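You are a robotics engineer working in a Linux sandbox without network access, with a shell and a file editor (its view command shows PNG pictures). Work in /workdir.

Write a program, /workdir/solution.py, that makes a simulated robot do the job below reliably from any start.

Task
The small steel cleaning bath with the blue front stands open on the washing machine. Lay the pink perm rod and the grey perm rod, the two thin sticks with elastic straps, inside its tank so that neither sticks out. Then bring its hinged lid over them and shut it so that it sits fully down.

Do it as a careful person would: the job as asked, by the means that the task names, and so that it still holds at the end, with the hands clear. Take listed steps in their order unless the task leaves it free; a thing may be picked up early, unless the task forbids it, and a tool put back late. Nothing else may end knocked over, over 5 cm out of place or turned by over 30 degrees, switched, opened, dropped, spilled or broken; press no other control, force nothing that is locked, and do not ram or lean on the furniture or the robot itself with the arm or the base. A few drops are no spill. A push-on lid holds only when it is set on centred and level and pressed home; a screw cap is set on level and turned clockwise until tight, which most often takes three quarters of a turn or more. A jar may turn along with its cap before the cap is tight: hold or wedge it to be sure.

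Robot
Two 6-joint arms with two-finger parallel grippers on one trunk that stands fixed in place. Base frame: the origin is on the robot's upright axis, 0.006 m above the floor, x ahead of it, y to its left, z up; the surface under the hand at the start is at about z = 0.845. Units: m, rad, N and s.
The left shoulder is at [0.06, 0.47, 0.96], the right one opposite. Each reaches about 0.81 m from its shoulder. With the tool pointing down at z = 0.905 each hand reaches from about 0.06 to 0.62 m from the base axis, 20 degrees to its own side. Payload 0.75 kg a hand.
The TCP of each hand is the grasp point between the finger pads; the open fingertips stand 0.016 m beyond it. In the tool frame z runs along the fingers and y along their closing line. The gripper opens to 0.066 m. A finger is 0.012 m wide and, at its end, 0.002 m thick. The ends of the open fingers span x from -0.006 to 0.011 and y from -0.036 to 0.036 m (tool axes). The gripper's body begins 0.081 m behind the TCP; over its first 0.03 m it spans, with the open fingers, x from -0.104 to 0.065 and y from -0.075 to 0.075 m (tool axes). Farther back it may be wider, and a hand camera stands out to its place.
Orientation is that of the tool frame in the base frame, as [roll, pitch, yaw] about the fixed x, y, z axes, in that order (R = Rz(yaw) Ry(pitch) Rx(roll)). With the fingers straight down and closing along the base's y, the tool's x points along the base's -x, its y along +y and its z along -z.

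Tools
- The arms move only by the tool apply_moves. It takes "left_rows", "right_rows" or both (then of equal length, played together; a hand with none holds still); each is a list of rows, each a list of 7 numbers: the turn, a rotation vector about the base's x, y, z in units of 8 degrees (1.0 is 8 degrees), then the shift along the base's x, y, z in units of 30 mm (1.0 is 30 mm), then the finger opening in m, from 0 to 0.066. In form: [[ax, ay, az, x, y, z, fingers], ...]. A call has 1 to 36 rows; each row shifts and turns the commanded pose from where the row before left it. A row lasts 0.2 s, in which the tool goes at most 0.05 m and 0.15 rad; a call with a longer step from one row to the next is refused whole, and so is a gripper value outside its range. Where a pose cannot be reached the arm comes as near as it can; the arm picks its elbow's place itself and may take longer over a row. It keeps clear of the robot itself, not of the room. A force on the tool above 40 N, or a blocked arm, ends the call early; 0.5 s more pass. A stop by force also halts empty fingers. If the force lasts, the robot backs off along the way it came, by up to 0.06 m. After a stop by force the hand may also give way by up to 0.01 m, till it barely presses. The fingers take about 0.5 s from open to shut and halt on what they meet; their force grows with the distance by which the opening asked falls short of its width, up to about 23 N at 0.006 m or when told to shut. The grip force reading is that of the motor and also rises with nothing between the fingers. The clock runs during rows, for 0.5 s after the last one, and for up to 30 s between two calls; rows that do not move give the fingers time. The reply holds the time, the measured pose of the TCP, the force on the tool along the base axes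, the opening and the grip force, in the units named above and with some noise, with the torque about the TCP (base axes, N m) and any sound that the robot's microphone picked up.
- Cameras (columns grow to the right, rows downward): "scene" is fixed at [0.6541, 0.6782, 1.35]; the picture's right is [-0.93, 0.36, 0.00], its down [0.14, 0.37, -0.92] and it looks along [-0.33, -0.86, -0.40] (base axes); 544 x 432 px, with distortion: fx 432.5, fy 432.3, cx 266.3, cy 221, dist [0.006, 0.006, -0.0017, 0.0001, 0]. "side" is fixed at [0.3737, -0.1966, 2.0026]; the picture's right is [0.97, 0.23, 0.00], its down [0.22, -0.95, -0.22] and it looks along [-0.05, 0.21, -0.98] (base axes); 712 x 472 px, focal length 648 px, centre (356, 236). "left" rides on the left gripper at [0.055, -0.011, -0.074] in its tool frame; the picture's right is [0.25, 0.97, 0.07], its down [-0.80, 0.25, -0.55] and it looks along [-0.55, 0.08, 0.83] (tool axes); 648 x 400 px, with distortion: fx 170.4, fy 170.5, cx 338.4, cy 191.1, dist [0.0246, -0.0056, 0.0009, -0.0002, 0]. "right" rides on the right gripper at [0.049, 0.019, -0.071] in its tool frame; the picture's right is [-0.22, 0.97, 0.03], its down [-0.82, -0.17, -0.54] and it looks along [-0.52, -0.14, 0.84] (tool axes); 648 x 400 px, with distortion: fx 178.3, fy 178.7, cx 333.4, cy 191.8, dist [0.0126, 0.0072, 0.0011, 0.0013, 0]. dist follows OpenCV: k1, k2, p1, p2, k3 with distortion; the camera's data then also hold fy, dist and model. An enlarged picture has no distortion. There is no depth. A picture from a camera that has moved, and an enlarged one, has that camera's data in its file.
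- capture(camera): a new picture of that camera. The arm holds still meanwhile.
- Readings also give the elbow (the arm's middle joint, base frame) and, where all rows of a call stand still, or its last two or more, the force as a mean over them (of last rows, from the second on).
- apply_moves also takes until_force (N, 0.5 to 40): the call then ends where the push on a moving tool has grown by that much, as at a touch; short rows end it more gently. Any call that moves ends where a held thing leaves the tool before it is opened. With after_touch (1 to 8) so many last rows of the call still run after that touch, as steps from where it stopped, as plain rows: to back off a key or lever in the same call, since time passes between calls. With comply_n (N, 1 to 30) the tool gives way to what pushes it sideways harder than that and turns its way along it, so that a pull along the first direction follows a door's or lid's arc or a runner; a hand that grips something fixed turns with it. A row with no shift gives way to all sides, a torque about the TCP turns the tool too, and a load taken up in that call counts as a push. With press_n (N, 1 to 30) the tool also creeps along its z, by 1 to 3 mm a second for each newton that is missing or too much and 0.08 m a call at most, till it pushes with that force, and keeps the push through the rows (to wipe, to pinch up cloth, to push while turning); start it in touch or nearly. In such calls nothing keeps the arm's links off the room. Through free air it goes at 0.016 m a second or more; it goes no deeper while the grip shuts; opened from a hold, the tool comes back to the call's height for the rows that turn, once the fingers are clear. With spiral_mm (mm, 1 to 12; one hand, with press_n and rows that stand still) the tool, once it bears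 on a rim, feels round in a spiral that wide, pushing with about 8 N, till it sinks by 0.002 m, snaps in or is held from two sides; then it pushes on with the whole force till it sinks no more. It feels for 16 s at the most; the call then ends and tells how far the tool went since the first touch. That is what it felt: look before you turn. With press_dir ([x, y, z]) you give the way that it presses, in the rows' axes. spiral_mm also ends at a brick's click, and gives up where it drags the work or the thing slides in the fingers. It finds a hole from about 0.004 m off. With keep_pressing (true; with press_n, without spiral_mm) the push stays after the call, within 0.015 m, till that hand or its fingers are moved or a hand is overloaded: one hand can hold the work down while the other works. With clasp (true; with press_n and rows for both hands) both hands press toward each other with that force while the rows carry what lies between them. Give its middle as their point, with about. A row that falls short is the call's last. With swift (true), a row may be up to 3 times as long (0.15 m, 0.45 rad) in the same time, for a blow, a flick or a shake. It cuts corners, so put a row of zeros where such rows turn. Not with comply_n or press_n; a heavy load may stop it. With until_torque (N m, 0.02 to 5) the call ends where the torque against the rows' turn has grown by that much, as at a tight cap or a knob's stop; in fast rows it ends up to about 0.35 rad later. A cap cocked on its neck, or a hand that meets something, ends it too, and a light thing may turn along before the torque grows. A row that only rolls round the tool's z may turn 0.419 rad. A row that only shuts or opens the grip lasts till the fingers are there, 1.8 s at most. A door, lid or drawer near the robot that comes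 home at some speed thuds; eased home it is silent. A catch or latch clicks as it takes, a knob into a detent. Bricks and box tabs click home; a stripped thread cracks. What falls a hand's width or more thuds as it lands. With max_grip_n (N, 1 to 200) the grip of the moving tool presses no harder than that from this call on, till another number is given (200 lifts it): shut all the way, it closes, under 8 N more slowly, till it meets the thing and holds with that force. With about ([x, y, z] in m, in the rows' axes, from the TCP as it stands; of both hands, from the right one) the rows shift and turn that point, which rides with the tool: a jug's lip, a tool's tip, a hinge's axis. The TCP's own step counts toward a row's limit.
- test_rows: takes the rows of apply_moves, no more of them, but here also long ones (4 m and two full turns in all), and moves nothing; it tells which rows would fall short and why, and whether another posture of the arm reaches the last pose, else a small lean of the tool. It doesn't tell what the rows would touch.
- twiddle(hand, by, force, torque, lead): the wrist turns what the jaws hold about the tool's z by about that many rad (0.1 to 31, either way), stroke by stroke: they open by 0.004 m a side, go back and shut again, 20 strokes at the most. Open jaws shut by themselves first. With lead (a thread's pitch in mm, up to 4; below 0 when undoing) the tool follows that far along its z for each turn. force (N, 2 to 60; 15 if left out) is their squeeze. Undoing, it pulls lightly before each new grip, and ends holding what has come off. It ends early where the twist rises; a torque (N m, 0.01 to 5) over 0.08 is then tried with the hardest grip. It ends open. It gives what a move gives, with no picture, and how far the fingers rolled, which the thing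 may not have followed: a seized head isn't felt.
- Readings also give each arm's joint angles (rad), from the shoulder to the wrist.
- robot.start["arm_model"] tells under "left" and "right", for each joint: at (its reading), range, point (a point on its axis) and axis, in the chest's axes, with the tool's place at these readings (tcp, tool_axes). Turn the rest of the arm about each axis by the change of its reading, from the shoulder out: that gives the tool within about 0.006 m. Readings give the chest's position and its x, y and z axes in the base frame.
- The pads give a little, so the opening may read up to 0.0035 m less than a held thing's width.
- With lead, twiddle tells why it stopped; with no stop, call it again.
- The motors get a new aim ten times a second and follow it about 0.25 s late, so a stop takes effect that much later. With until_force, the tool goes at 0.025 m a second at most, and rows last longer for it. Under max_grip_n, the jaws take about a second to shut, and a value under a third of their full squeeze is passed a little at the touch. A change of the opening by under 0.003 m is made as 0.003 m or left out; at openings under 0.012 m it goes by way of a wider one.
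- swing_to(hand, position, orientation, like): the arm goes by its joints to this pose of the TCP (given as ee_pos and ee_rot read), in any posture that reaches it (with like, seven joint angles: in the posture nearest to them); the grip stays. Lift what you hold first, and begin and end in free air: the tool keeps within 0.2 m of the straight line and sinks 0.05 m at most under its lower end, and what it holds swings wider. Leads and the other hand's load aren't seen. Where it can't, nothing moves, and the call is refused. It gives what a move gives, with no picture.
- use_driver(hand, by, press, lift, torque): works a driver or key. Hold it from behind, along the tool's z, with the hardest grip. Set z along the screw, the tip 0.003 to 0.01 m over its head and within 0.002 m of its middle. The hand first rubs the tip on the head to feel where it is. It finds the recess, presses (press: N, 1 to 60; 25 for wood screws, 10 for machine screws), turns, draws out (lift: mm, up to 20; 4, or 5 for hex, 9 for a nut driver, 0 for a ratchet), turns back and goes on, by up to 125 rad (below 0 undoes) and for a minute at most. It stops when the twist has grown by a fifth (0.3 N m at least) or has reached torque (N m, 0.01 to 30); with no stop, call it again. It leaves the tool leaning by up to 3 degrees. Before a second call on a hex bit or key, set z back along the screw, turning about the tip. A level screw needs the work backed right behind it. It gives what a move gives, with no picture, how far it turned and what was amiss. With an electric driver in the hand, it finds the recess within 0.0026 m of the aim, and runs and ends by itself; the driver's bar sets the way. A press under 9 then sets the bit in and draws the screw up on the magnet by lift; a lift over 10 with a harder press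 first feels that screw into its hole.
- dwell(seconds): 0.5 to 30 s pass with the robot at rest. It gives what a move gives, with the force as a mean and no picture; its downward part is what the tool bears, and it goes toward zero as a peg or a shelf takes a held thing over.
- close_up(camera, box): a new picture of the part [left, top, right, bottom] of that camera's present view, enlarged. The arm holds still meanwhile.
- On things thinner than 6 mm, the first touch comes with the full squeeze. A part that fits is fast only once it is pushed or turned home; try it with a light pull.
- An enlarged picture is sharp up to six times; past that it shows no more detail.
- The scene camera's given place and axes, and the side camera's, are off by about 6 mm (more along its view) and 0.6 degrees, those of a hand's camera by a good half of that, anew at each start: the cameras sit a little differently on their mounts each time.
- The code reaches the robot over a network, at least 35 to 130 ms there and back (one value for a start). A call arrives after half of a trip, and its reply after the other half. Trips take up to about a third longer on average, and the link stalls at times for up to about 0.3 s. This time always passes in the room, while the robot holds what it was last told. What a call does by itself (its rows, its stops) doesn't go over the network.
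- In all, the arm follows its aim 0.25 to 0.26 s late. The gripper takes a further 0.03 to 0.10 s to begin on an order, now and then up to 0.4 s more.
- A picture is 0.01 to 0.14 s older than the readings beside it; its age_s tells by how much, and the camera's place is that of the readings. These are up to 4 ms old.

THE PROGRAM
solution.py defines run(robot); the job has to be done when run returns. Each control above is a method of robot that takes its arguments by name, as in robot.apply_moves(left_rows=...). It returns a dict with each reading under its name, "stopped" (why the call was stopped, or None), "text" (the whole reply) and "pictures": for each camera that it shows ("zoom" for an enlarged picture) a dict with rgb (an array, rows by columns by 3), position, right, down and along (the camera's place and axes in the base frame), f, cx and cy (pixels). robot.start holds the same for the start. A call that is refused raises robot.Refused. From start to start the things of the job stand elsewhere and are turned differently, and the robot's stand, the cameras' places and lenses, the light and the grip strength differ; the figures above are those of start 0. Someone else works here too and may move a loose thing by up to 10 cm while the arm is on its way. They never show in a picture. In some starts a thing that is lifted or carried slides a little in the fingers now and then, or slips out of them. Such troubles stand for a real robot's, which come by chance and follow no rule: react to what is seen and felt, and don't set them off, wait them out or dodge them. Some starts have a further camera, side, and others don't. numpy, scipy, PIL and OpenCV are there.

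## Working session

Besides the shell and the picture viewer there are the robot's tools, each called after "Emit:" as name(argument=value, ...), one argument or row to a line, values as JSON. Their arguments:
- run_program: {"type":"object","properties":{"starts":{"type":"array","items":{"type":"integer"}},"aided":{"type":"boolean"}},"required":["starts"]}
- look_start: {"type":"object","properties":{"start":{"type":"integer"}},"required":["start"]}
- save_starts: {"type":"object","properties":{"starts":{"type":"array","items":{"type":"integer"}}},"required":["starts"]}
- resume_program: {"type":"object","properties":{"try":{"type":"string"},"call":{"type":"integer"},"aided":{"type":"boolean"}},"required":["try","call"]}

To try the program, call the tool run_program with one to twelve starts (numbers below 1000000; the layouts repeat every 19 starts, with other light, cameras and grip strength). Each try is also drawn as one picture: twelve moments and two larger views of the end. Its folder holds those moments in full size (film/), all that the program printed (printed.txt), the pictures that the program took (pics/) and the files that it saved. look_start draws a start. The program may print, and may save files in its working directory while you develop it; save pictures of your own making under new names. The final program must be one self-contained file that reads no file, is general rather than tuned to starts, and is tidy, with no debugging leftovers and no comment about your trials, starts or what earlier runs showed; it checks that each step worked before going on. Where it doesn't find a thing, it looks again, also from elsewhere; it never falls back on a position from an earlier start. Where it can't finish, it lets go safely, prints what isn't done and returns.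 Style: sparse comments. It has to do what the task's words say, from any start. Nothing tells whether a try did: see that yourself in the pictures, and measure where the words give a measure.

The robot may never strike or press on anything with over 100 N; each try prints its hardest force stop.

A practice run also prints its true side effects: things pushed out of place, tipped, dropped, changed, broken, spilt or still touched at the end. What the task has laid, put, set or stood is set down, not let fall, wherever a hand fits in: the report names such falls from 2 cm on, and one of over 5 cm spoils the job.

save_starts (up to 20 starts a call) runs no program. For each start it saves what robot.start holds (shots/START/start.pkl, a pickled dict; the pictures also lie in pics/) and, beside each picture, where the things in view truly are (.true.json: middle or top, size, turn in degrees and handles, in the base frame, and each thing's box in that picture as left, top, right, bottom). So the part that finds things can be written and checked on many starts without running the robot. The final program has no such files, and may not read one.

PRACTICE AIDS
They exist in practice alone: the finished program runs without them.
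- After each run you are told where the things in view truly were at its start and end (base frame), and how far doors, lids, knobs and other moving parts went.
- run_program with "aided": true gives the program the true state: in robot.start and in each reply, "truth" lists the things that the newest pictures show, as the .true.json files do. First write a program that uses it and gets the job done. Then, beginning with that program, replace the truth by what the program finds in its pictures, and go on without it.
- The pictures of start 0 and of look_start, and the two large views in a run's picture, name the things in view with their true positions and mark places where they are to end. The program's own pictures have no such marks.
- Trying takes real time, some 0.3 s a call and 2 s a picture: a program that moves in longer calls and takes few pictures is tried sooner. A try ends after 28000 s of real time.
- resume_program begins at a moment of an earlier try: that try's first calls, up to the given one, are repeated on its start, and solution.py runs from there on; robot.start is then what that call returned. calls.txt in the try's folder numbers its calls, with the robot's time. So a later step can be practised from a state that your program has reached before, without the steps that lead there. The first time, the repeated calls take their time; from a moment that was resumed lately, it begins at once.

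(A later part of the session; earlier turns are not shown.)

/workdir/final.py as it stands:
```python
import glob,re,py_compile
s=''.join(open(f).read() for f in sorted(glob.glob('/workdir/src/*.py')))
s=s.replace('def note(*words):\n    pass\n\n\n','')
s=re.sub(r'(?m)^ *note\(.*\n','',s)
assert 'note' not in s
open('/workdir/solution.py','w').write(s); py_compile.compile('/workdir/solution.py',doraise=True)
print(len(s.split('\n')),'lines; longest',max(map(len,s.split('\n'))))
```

Emit:
run_program(
  starts=[591014,335028,818770,658962,829887,435639,177658,475314,13615,466729,600947,341353],
)

```text
start 591014: the program ran to its end; ended at 386 s after 191 calls; force stops 0; side effects: none; picture: runs/018_start591014/film.png
truly, at the start (base frame, m): perm rod middle [0.536, 0.158, 0.852], turned 132.0 degrees; ultrasonic bath middle [0.374, 0.015, 0.906], turned 73.0 degrees; perm rod middle [0.577, -0.134, 0.852], turned -84.0 degrees; ultrasonic bath lid middle [0.303, 0.036, 1.042], turned to 97.7 degrees (shut 0.0, open 100.0); ultrasonic bath cord middle [0.276, 0.156, 0.863]; ultrasonic bath plug middle [0.371, 0.147, 0.864], turned -96.0 degrees; ultrasonic bath timer middle [0.461, 0.041, 0.899], turned to 0.0 degrees (shut 0.0, open 240.0); washer program dial middle [0.288, 0.079, 0.771], turned to -0.0 degrees (shut 0.0, open 315.0); washer power button middle [0.282, -0.076, 0.755], slid to -0.0 (shut 0.0, open 0.002); washer start button middle [0.273, -0.181, 0.755], slid to -0.0 (shut 0.0, open 0.002)
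truly, at the end (base frame, m): perm rod middle [0.377, 0.014, 0.937], turned 15.0 degrees; ultrasonic bath middle [0.374, 0.015, 0.906], turned 73.0 degrees; perm rod middle [0.394, 0.064, 0.936], turned -38.0 degrees; ultrasonic bath lid middle [0.378, 0.014, 0.971], turned to -0.0 degrees (shut 0.0, open 100.0)
truly, parts that move: ultrasonic bath lid turns from 0 (shut) to 100 (open) degrees: 97.7 at the start, -0 to 97.7 on the way, -0 at the end; ultrasonic bath timer turns from 0 (shut) to 240 (open) degrees: 0 at the start, 0 to 0 on the way, 0 at the end; washer program dial turns from 0 (shut) to 315 (open) degrees: -0 at the start, -0 to -0 on the way, -0 at the end; washer power button slides from 0 (shut) to 2 (open) mm: -0 at the start, -0 to -0 on the way, -0 at the end; washer start button slides from 0 (shut) to 2 (open) mm: -0 at the start, -0 to -0 on the way, -0 at the end; washer soap drawer slides from 0 (shut) to 200 (open) mm: 0 at the start, 0 to 0 on the way, 0 at the end; tumble dryer water tank slides from 0 (shut) to 200 (open) mm: 0 at the start, 0 to 0 on the way, 0 at the end
Both rods lie in the tank and the lid is shut.

start 335028: the program ran to its end; ended at 393 s after 187 calls; force stops 0; side effects: none; picture: runs/018_start335028/film.png
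truly, at the start (base frame, m): perm rod middle [0.479, -0.167, 0.854], turned 180.0 degrees; ultrasonic bath middle [0.385, 0.02, 0.908], turned -83.0 degrees; perm rod middle [0.532, 0.329, 0.854], turned -101.0 degrees; ultrasonic bath lid middle [0.454, 0.029, 1.044], turned to 94.4 degrees (shut 0.0, open 100.0); ultrasonic bath timer middle [0.316, -0.039, 0.901], turned to 0.0 degrees (shut 0.0, open 240.0); tumble dryer program dial middle [0.233, -0.541, 0.773], turned to -0.0 degrees (shut 0.0, open 315.0); tumble dryer water tank middle [0.314, -0.357, 0.765], slid to 0.0 (shut 0.0, open 0.2); washer program dial middle [0.247, 0.099, 0.773], turned to -0.0 degrees (shut 0.0, open 315.0)
truly, at the end (base frame, m): perm rod middle [0.418, -0.015, 0.939], turned -96.0 degrees; ultrasonic bath middle [0.385, 0.02, 0.908], turned -83.0 degrees; perm rod middle [0.387, 0.044, 0.938], turned 43.0 degrees; ultrasonic bath lid middle [0.381, 0.02, 0.973], turned to -0.0 degrees (shut 0.0, open 100.0)
truly, parts that move: ultrasonic bath lid turns from 0 (shut) to 100 (open) degrees: 94.4 at the start, 0 to 94.4 on the way, -0 at the end; ultrasonic bath timer turns from 0 (shut) to 240 (open) degrees: 0 at the start, 0 to 0 on the way, 0 at the end; tumble dryer program dial turns from 0 (shut) to 315 (open) degrees: -0 at the start, -0 to -0 on the way, -0 at the end; tumble dryer water tank slides from 0 (shut) to 200 (open) mm: 0 at the start, 0 to 0 on the way, 0 at the end; washer program dial turns from 0 (shut) to 315 (open) degrees: -0 at the start, -0 to -0 on the way, -0 at the end; washer soap drawer slides from 0 (shut) to 200 (open) mm: 0 at the start, 0 to 0 on the way, 0 at the end; washer start button slides from 0 (shut) to 2 (open) mm: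 -0 at the start, -0 to -0 on the way, -0 at the end; washer power button slides from 0 (shut) to 2 (open) mm: -0 at the start, -0 to -0 on the way, -0 at the end
Both rods lie in the tank and the lid is shut.

start 818770: the program ran to its end; ended at 516 s after 239 calls; force stops 0; side effects: none; picture: runs/018_start818770/film.png
truly, at the start (base frame, m): perm rod middle [0.433, 0.162, 0.86], turned 170.0 degrees; ultrasonic bath middle [0.517, 0.036, 0.914], turned 14.0 degrees; perm rod middle [0.567, -0.264, 0.86], turned 42.0 degrees; ultrasonic bath lid middle [0.5, 0.101, 1.051], turned to 92.5 degrees (shut 0.0, open 100.0); ultrasonic bath cord middle [0.561, 0.169, 0.888]; washer program dial middle [0.291, -0.051, 0.779], turned to -0.0 degrees (shut 0.0, open 315.0); washer soap drawer middle [0.365, 0.138, 0.772], slid to 0.0 (shut 0.0, open 0.2); ultrasonic bath timer middle [0.585, -0.025, 0.908], turned to 0.0 degrees (shut 0.0, open 240.0); washer power button middle [0.315, -0.204, 0.763], slid to -0.0 (shut 0.0, open 0.002)
truly, at the end (base frame, m): perm rod middle [0.521, 0.033, 0.945], turned 56.0 degrees; ultrasonic bath middle [0.517, 0.036, 0.914], turned 14.0 degrees; perm rod middle [0.485, 0.048, 0.945], turned 35.0 degrees; ultrasonic bath lid middle [0.518, 0.032, 0.979], turned to -0.0 degrees (shut 0.0, open 100.0)
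truly, parts that move: ultrasonic bath lid turns from 0 (shut) to 100 (open) degrees: 92.5 at the start, -0 to 92.5 on the way, -0 at the end; washer program dial turns from 0 (shut) to 315 (open) degrees: -0 at the start, -0 to -0 on the way, -0 at the end; washer soap drawer slides from 0 (shut) to 200 (open) mm: 0 at the start, 0 to 0 on the way, 0 at the end; ultrasonic bath timer turns from 0 (shut) to 240 (open) degrees: 0 at the start, 0 to 0 on the way, 0 at the end; washer power button slides from 0 (shut) to 2 (open) mm: -0 at the start, -0 to -0 on the way, -0 at the end; tumble dryer water tank slides from 0 (shut) to 200 (open) mm: 0 at the start, 0 to 0 on the way, 0 at the end; washer door turns from 0 (shut) to 130 (open) degrees: 0 at the start, 0 to 0 on the way, 0 at the end; washer start button slides from 0 (shut) to 2 (open) mm: -0 at the start, -0 to -0 on the way, -0 at the end
Both rods lie in the tank and the lid is shut.

start 658962: the program ran to its end; ended at 534 s after 250 calls; force stops 0; side effects: none; picture: runs/018_start658962/film.png
truly, at the start (base frame, m): perm rod middle [0.503, -0.12, 0.856], turned -157.0 degrees; ultrasonic bath middle [0.535, 0.034, 0.91], turned -120.0 degrees; perm rod middle [0.412, 0.283, 0.856], turned 151.0 degrees; ultrasonic bath lid middle [0.601, -0.004, 1.046], turned to 100.0 degrees (shut 0.0, open 100.0); ultrasonic bath timer middle [0.444, 0.03, 0.904], turned to 0.0 degrees (shut 0.0, open 240.0); tumble dryer water tank middle [0.382, -0.416, 0.767], slid to 0.0 (shut 0.0, open 0.2); tumble dryer program dial middle [0.314, -0.605, 0.775], turned to -0.0 degrees (shut 0.0, open 315.0); washer program dial middle [0.285, 0.034, 0.775], turned to -0.0 degrees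 (shut 0.0, open 315.0); washer soap drawer middle [0.362, 0.221, 0.768], slid to 0.0 (shut 0.0, open 0.2)
truly, at the end (base frame, m): perm rod middle [0.577, 0.026, 0.941], turned 60.0 degrees; ultrasonic bath middle [0.535, 0.034, 0.91], turned -120.0 degrees; perm rod middle [0.566, 0.039, 0.941], turned -119.0 degrees; ultrasonic bath lid middle [0.532, 0.036, 0.976], turned to -0.0 degrees (shut 0.0, open 100.0)
truly, parts that move: ultrasonic bath lid turns from 0 (shut) to 100 (open) degrees: 100 at the start, -0 to 100 on the way, -0 at the end; ultrasonic bath timer turns from 0 (shut) to 240 (open) degrees: 0 at the start, 0 to 0 on the way, 0 at the end; tumble dryer water tank slides from 0 (shut) to 200 (open) mm: 0 at the start, 0 to 0 on the way, 0 at the end; tumble dryer program dial turns from 0 (shut) to 315 (open) degrees: -0 at the start, -0 to -0 on the way, -0 at the end; washer program dial turns from 0 (shut) to 315 (open) degrees: -0 at the start, -0 to -0 on the way, -0 at the end; washer soap drawer slides from 0 (shut) to 200 (open) mm: 0 at the start, 0 to 0 on the way, 0 at the end; washer power button slides from 0 (shut) to 2 (open) mm: -0 at the start, -0 to -0 on the way, -0 at the end; washer start button slides from 0 (shut) to 2 (open) mm: -0 at the start, -0 to -0 on the way, -0 at the end
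Both rods lie in the tank and the lid is shut.

start 829887: the program ran to its end; ended at 369 s after 174 calls; force stops 0; side effects: none; picture: runs/018_start829887/film.png
truly, at the start (base frame, m): perm rod middle [0.395, -0.317, 0.852], turned -180.0 degrees; ultrasonic bath middle [0.355, 0.008, 0.906], turned -91.0 degrees; perm rod middle [0.59, 0.162, 0.852], turned 36.0 degrees; ultrasonic bath lid middle [0.426, 0.006, 1.043], turned to 95.5 degrees (shut 0.0, open 100.0); ultrasonic bath timer middle [0.278, -0.041, 0.9], turned to 0.0 degrees (shut 0.0, open 240.0); ultrasonic bath cord middle [0.514, -0.154, 0.861]; washer program dial middle [0.279, -0.015, 0.772], turned to -0.0 degrees (shut 0.0, open 315.0)
truly, at the end (base frame, m): perm rod middle [0.353, -0.003, 0.937], turned 11.0 degrees; ultrasonic bath middle [0.355, 0.008, 0.906], turned -91.0 degrees; perm rod middle [0.358, 0.034, 0.937], turned -151.0 degrees; ultrasonic bath lid middle [0.351, 0.008, 0.972], turned to -0.0 degrees (shut 0.0, open 100.0)
truly, parts that move: ultrasonic bath lid turns from 0 (shut) to 100 (open) degrees: 95.5 at the start, -0 to 95.6 on the way, -0 at the end; ultrasonic bath timer turns from 0 (shut) to 240 (open) degrees: 0 at the start, 0 to 0 on the way, 0 at the end; washer program dial turns from 0 (shut) to 315 (open) degrees: -0 at the start, -0 to -0 on the way, -0 at the end; washer soap drawer slides from 0 (shut) to 200 (open) mm: 0 at the start, 0 to 0 on the way, 0 at the end; washer power button slides from 0 (shut) to 2 (open) mm: -0 at the start, -0 to -0 on the way, -0 at the end; tumble dryer water tank slides from 0 (shut) to 200 (open) mm: 0 at the start, 0 to 0 on the way, 0 at the end; tumble dryer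 program dial turns from 0 (shut) to 315 (open) degrees: -0 at the start, -0 to -0 on the way, -0 at the end; washer start button slides from 0 (shut) to 2 (open) mm: -0 at the start, -0 to -0 on the way, -0 at the end
Both rods lie in the tank and the lid is shut.

start 435639: the program ran to its end; ended at 399 s after 185 calls; force stops 0; side effects: none; picture: runs/018_start435639/film.png
truly, at the start (base frame, m): perm rod middle [0.369, -0.193, 0.855], turned -125.0 degrees; ultrasonic bath middle [0.488, 0.043, 0.909], turned -99.0 degrees; perm rod middle [0.32, 0.171, 0.855], turned 9.0 degrees; ultrasonic bath lid middle [0.556, 0.032, 1.046], turned to 93.0 degrees (shut 0.0, open 100.0); ultrasonic bath timer middle [0.406, 0.005, 0.903], turned to 0.0 degrees (shut 0.0, open 240.0); tumble dryer water tank middle [0.344, -0.44, 0.766], slid to 0.0 (shut 0.0, open 0.2); tumble dryer program dial middle [0.264, -0.625, 0.774], turned to -0.0 degrees (shut 0.0, open 315.0); washer program dial middle [0.274, 0.015, 0.774], turned to -0.0 degrees (shut 0.0, open 315.0); washer soap drawer middle [0.363, 0.197, 0.767], slid to 0.0 (shut 0.0, open 0.2)
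truly, at the end (base frame, m): perm rod middle [0.49, 0.041, 0.94], turned -169.0 degrees; ultrasonic bath middle [0.488, 0.043, 0.909], turned -99.0 degrees; perm rod middle [0.482, -0.003, 0.94], turned -22.0 degrees; ultrasonic bath lid middle [0.485, 0.043, 0.974], turned to -0.0 degrees (shut 0.0, open 100.0)
truly, parts that move: ultrasonic bath lid turns from 0 (shut) to 100 (open) degrees: 93 at the start, -0 to 93 on the way, -0 at the end; ultrasonic bath timer turns from 0 (shut) to 240 (open) degrees: 0 at the start, 0 to 0 on the way, 0 at the end; tumble dryer water tank slides from 0 (shut) to 200 (open) mm: 0 at the start, 0 to 0 on the way, 0 at the end; tumble dryer program dial turns from 0 (shut) to 315 (open) degrees: -0 at the start, -0 to -0 on the way, -0 at the end; washer program dial turns from 0 (shut) to 315 (open) degrees: -0 at the start, -0 to -0 on the way, -0 at the end; washer soap drawer slides from 0 (shut) to 200 (open) mm: 0 at the start, 0 to 0 on the way, 0 at the end; washer power button slides from 0 (shut) to 2 (open) mm: -0 at the start, -0 to -0 on the way, -0 at the end; washer start button slides from 0 (shut) to 2 (open) mm: -0 at the start, -0 to -0 on the way, -0 at the end
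Both rods lie in the tank and the lid is shut.

start 177658: the program ran to its end; ended at 393 s after 187 calls; force stops 0; side effects: none; picture: runs/018_start177658/film.png
truly, at the start (base frame, m): perm rod middle [0.565, -0.19, 0.848], turned 120.0 degrees; ultrasonic bath middle [0.518, 0.035, 0.902], turned -119.0 degrees; perm rod middle [0.476, 0.241, 0.848], turned 140.0 degrees; ultrasonic bath lid middle [0.585, -0.002, 1.038], turned to 100.0 degrees (shut 0.0, open 100.0); ultrasonic bath timer middle [0.427, 0.028, 0.896], turned to 0.0 degrees (shut 0.0, open 240.0); ultrasonic bath cord middle [0.55, -0.132, 0.872]; washer program dial middle [0.254, 0.034, 0.768], turned to -0.0 degrees (shut 0.0, open 315.0); washer soap drawer middle [0.334, 0.22, 0.761], slid to 0.0 (shut 0.0, open 0.2); washer start button middle [0.277, -0.225, 0.752], slid to -0.0 (shut 0.0, open 0.002)
truly, at the end (base frame, m): perm rod middle [0.524, 0.049, 0.933], turned 1.0 degrees; ultrasonic bath middle [0.518, 0.035, 0.902], turned -119.0 degrees; perm rod middle [0.526, 0.002, 0.933], turned 61.0 degrees; ultrasonic bath lid middle [0.514, 0.037, 0.968], turned to -0.0 degrees (shut 0.0, open 100.0)
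truly, parts that move: ultrasonic bath lid turns from 0 (shut) to 100 (open) degrees: 100 at the start, 0 to 100 on the way, -0 at the end; ultrasonic bath timer turns from 0 (shut) to 240 (open) degrees: 0 at the start, 0 to 0 on the way, 0 at the end; washer program dial turns from 0 (shut) to 315 (open) degrees: -0 at the start, -0 to -0 on the way, -0 at the end; washer soap drawer slides from 0 (shut) to 200 (open) mm: 0 at the start, 0 to 0 on the way, 0 at the end; washer start button slides from 0 (shut) to 2 (open) mm: -0 at the start, -0 to -0 on the way, -0 at the end; tumble dryer water tank slides from 0 (shut) to 200 (open) mm: 0 at the start, 0 to 0 on the way, 0 at the end; tumble dryer program dial turns from 0 (shut) to 315 (open) degrees: -0 at the start, -0 to -0 on the way, -0 at the end
Both rods lie in the tank and the lid is shut.

start 475314: the program ran to its end; ended at 375 s after 180 calls; force stops 0; side effects: none; picture: runs/018_start475314/film.png
truly, at the start (base frame, m): perm rod middle [0.646, 0.201, 0.859], turned -83.0 degrees; ultrasonic bath middle [0.455, 0.004, 0.912], turned 3.0 degrees; perm rod middle [0.645, -0.245, 0.859], turned -31.0 degrees; ultrasonic bath lid middle [0.452, 0.073, 1.049], turned to 93.3 degrees (shut 0.0, open 100.0); ultrasonic bath timer middle [0.508, -0.07, 0.906], turned to 0.0 degrees (shut 0.0, open 240.0); washer power button middle [0.356, -0.137, 0.762], slid to -0.0 (shut 0.0, open 0.002); washer program dial middle [0.362, 0.018, 0.778], turned to -0.0 degrees (shut 0.0, open 315.0)
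truly, at the end (base frame, m): perm rod middle [0.443, -0.004, 0.943], turned -32.0 degrees; ultrasonic bath middle [0.455, 0.004, 0.912], turned 3.0 degrees; perm rod middle [0.468, 0.032, 0.943], turned -4.0 degrees; ultrasonic bath lid middle [0.455, 0.0, 0.978], turned to -0.0 degrees (shut 0.0, open 100.0)
truly, parts that move: ultrasonic bath lid turns from 0 (shut) to 100 (open) degrees: 93.3 at the start, -0 to 93.3 on the way, -0 at the end; ultrasonic bath timer turns from 0 (shut) to 240 (open) degrees: 0 at the start, 0 to 0 on the way, 0 at the end; washer power button slides from 0 (shut) to 2 (open) mm: -0 at the start, -0 to -0 on the way, -0 at the end; washer program dial turns from 0 (shut) to 315 (open) degrees: -0 at the start, -0 to -0 on the way, -0 at the end; washer soap drawer slides from 0 (shut) to 200 (open) mm: 0 at the start, 0 to 0 on the way, 0 at the end; washer start button slides from 0 (shut) to 2 (open) mm: -0 at the start, -0 to -0 on the way, -0 at the end; tumble dryer water tank slides from 0 (shut) to 200 (open) mm: 0 at the start, 0 to 0 on the way, 0 at the end
Both rods lie in the tank and the lid is shut.

start 13615: the program ran to its end; ended at 511 s after 236 calls; force stops 0; side effects: none; picture: runs/018_start13615/film.png
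truly, at the start (base frame, m): perm rod middle [0.366, 0.275, 0.853], turned 167.0 degrees; ultrasonic bath middle [0.51, -0.07, 0.906], turned -139.0 degrees; perm rod middle [0.429, -0.234, 0.853], turned 23.0 degrees; ultrasonic bath lid middle [0.561, -0.128, 1.042], turned to 100.0 degrees (shut 0.0, open 100.0); ultrasonic bath timer middle [0.423, -0.046, 0.9], turned to 0.0 degrees (shut 0.0, open 240.0); washer power button middle [0.322, -0.147, 0.756], slid to -0.0 (shut 0.0, open 0.002); washer program dial middle [0.305, 0.008, 0.772], turned to -0.0 degrees (shut 0.0, open 315.0); washer start button middle [0.328, -0.252, 0.756], slid to -0.0 (shut 0.0, open 0.002)
truly, at the end (base frame, m): perm rod middle [0.51, -0.074, 0.937], turned -24.0 degrees; ultrasonic bath middle [0.51, -0.07, 0.906], turned -139.0 degrees; perm rod middle [0.541, -0.044, 0.937], turned -21.0 degrees; ultrasonic bath lid middle [0.508, -0.067, 0.972], turned to -0.0 degrees (shut 0.0, open 100.0)
truly, parts that move: ultrasonic bath lid turns from 0 (shut) to 100 (open) degrees: 100 at the start, -0 to 100 on the way, -0 at the end; ultrasonic bath timer turns from 0 (shut) to 240 (open) degrees: 0 at the start, 0 to 0 on the way, 0 at the end; washer power button slides from 0 (shut) to 2 (open) mm: -0 at the start, -0 to -0 on the way, -0 at the end; washer program dial turns from 0 (shut) to 315 (open) degrees: -0 at the start, -0 to -0 on the way, -0 at the end; washer start button slides from 0 (shut) to 2 (open) mm: -0 at the start, -0 to -0 on the way, -0 at the end; washer soap drawer slides from 0 (shut) to 200 (open) mm: 0 at the start, 0 to 0 on the way, 0 at the end; washer door turns from 0 (shut) to 130 (open) degrees: 0 at the start, 0 to 0 on the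 way, 0 at the end; tumble dryer water tank slides from 0 (shut) to 200 (open) mm: 0 at the start, 0 to 0 on the way, 0 at the end
Both rods lie in the tank and the lid is shut.

start 466729: the program ran to its end; ended at 400 s after 187 calls; force stops 0; side effects: none; picture: runs/018_start466729/film.png
truly, at the start (base frame, m): perm rod middle [0.598, 0.172, 0.865], turned -78.0 degrees; ultrasonic bath middle [0.457, 0.016, 0.919], turned 8.0 degrees; perm rod middle [0.394, -0.156, 0.865], turned 95.0 degrees; ultrasonic bath lid middle [0.447, 0.089, 1.055], turned to 96.9 degrees (shut 0.0, open 100.0); tumble dryer program dial middle [0.208, -0.545, 0.784], turned to -0.0 degrees (shut 0.0, open 315.0); tumble dryer water tank middle [0.312, -0.373, 0.776], slid to 0.0 (shut 0.0, open 0.2); washer program dial middle [0.304, 0.088, 0.784], turned to -0.0 degrees (shut 0.0, open 315.0); ultrasonic bath timer middle [0.517, -0.052, 0.913], turned to 0.0 degrees (shut 0.0, open 240.0)
truly, at the end (base frame, m): perm rod middle [0.449, 0.024, 0.95], turned -93.0 degrees; ultrasonic bath middle [0.457, 0.016, 0.919], turned 8.0 degrees; perm rod middle [0.508, 0.026, 0.949], turned 83.0 degrees; ultrasonic bath lid middle [0.458, 0.012, 0.984], turned to -0.0 degrees (shut 0.0, open 100.0)
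truly, parts that move: ultrasonic bath lid turns from 0 (shut) to 100 (open) degrees: 96.9 at the start, -0 to 96.9 on the way, -0 at the end; tumble dryer program dial turns from 0 (shut) to 315 (open) degrees: -0 at the start, -0 to -0 on the way, -0 at the end; tumble dryer water tank slides from 0 (shut) to 200 (open) mm: 0 at the start, 0 to 0 on the way, 0 at the end; washer program dial turns from 0 (shut) to 315 (open) degrees: -0 at the start, -0 to -0 on the way, -0 at the end; ultrasonic bath timer turns from 0 (shut) to 240 (open) degrees: 0 at the start, 0 to 0 on the way, 0 at the end; washer soap drawer slides from 0 (shut) to 200 (open) mm: 0 at the start, 0 to 0 on the way, 0 at the end; washer power button slides from 0 (shut) to 2 (open) mm: -0 at the start, -0 to -0 on the way, -0 at the end; washer start button slides from 0 (shut) to 2 (open) mm: -0 at the start, -0 to -0 on the way, -0 at the end
Both rods lie in the tank and the lid is shut.

start 600947: the program ran to its end; ended at 496 s after 242 calls; force stops 0; side effects: none; picture: runs/018_start600947/film.png
truly, at the start (base frame, m): perm rod middle [0.4, 0.298, 0.851], turned -107.0 degrees; ultrasonic bath middle [0.426, 0.113, 0.905], turned 97.0 degrees; perm rod middle [0.412, -0.138, 0.851], turned -88.0 degrees; ultrasonic bath lid middle [0.35, 0.105, 1.041], turned to 100.0 degrees (shut 0.0, open 100.0); ultrasonic bath plug middle [0.385, 0.228, 0.863], turned -85.0 degrees; ultrasonic bath cord middle [0.289, 0.205, 0.855]; ultrasonic bath timer middle [0.496, 0.172, 0.899], turned to 0.0 degrees (shut 0.0, open 240.0); tumble dryer program dial middle [0.317, -0.595, 0.77], turned to -0.0 degrees (shut 0.0, open 315.0); tumble dryer water tank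 middle [0.382, -0.405, 0.762], slid to 0.0 (shut 0.0, open 0.2); washer soap drawer middle [0.349, 0.232, 0.763], slid to 0.0 (shut 0.0, open 0.2); washer program dial middle [0.276, 0.044, 0.77], turned to -0.0 degrees (shut 0.0, open 315.0)
truly, at the end (base frame, m): perm rod middle [0.431, 0.112, 0.936], turned -150.0 degrees; ultrasonic bath middle [0.426, 0.113, 0.905], turned 97.0 degrees; perm rod middle [0.425, 0.131, 0.936], turned 30.0 degrees; ultrasonic bath lid middle [0.43, 0.114, 0.97], turned to -0.0 degrees (shut 0.0, open 100.0)
truly, parts that move: ultrasonic bath lid turns from 0 (shut) to 100 (open) degrees: 100 at the start, -0 to 100 on the way, -0 at the end; ultrasonic bath timer turns from 0 (shut) to 240 (open) degrees: 0 at the start, 0 to 0 on the way, 0 at the end; tumble dryer program dial turns from 0 (shut) to 315 (open) degrees: -0 at the start, -0 to -0 on the way, -0 at the end; tumble dryer water tank slides from 0 (shut) to 200 (open) mm: 0 at the start, 0 to 0 on the way, 0 at the end; washer soap drawer slides from 0 (shut) to 200 (open) mm: 0 at the start, 0 to 0 on the way, 0 at the end; washer program dial turns from 0 (shut) to 315 (open) degrees: -0 at the start, -0 to -0 on the way, -0 at the end; washer power button slides from 0 (shut) to 2 (open) mm: -0 at the start, -0 to -0 on the way, -0 at the end; washer start button slides from 0 (shut) to 2 (open) mm: -0 at the start, -0 to -0 on the way, -0 at the end
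Both rods lie in the tank and the lid is shut.

start 341353: the program ran to its end; ended at 390 s after 187 calls; force stops 0; side effects: none; picture: runs/018_start341353/film.png
truly, at the start (base frame, m): perm rod middle [0.522, 0.178, 0.859], turned -100.0 degrees; ultrasonic bath middle [0.367, 0.087, 0.912], turned 14.0 degrees; perm rod middle [0.368, -0.129, 0.859], turned -1.0 degrees; ultrasonic bath lid middle [0.35, 0.159, 1.049], turned to 97.4 degrees (shut 0.0, open 100.0); ultrasonic bath cord middle [0.41, 0.216, 0.892]; ultrasonic bath timer middle [0.434, 0.025, 0.906], turned to 0.0 degrees (shut 0.0, open 240.0); ultrasonic bath plug middle [0.479, 0.18, 0.87], turned -93.0 degrees; tumble dryer water tank middle [0.321, -0.417, 0.77], slid to 0.0 (shut 0.0, open 0.2); tumble dryer program dial middle [0.245, -0.603, 0.778], turned to -0.0 degrees (shut 0.0, open 315.0); washer soap drawer middle [0.329, 0.221, 0.771], slid to 0.0 (shut 0.0, open 0.2); washer program dial middle [0.244, 0.037, 0.778], turned to -0.0 degrees (shut 0.0, open 315.0)
truly, at the end (base frame, m): perm rod middle [0.377, 0.092, 0.939], turned -42.0 degrees; ultrasonic bath middle [0.367, 0.087, 0.912], turned 14.0 degrees; perm rod middle [0.345, 0.11, 0.946], turned 12.0 degrees; ultrasonic bath lid middle [0.368, 0.084, 0.978], turned to -0.0 degrees (shut 0.0, open 100.0)
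truly, parts that move: ultrasonic bath lid turns from 0 (shut) to 100 (open) degrees: 97.4 at the start, -0 to 97.4 on the way, -0 at the end; ultrasonic bath timer turns from 0 (shut) to 240 (open) degrees: 0 at the start, 0 to 0 on the way, 0 at the end; tumble dryer water tank slides from 0 (shut) to 200 (open) mm: 0 at the start, 0 to 0 on the way, 0 at the end; tumble dryer program dial turns from 0 (shut) to 315 (open) degrees: -0 at the start, -0 to -0 on the way, -0 at the end; washer soap drawer slides from 0 (shut) to 200 (open) mm: 0 at the start, 0 to 0 on the way, 0 at the end; washer program dial turns from 0 (shut) to 315 (open) degrees: -0 at the start, -0 to -0 on the way, -0 at the end; washer power button slides from 0 (shut) to 2 (open) mm: -0 at the start, -0 to -0 on the way, -0 at the end; washer start button slides from 0 (shut) to 2 (open) mm: -0 at the start, -0 to -0 on the way, -0 at the end
Both rods lie in the tank and the lid is shut.
```

```bash
cd /workdir && python final.py && md5sum solution.py && tail -22 solution.py
```

```text
1757 lines; longest 120
0fb4a873394d25ddc5fa33e01343b3a2  solution.py
        if self.bath.lid > (OPEN if end else SHUT):
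            raise Setback(f"the lid still stands at {np.degrees(self.bath.lid):.0f} degrees")
        return end == 0


def run(robot):
    job = Job(robot)
    outside = ["pink", "grey"]
    if job.persist(job.survey):
        for colour in ("pink", "grey"):
            if job.persist(job.stow, colour):
                outside.remove(colour)
            elif not job.persist(job.clear_hands):
                break
        if not outside and not job.persist(job.stow, "pink"):  # it has to be there still
            outside.append("pink")
    shut = not outside and job.persist(job.push_lid)
    if not job.persist(job.clear_hands):
        print("Not done: the hands are not clear.")
    for colour in outside:
        print(f"Not done: the {colour} rod is not in the tank.")
    print("Both rods lie in the tank and the lid is shut." if shut else "Not done: the lid is not fully shut.")
```

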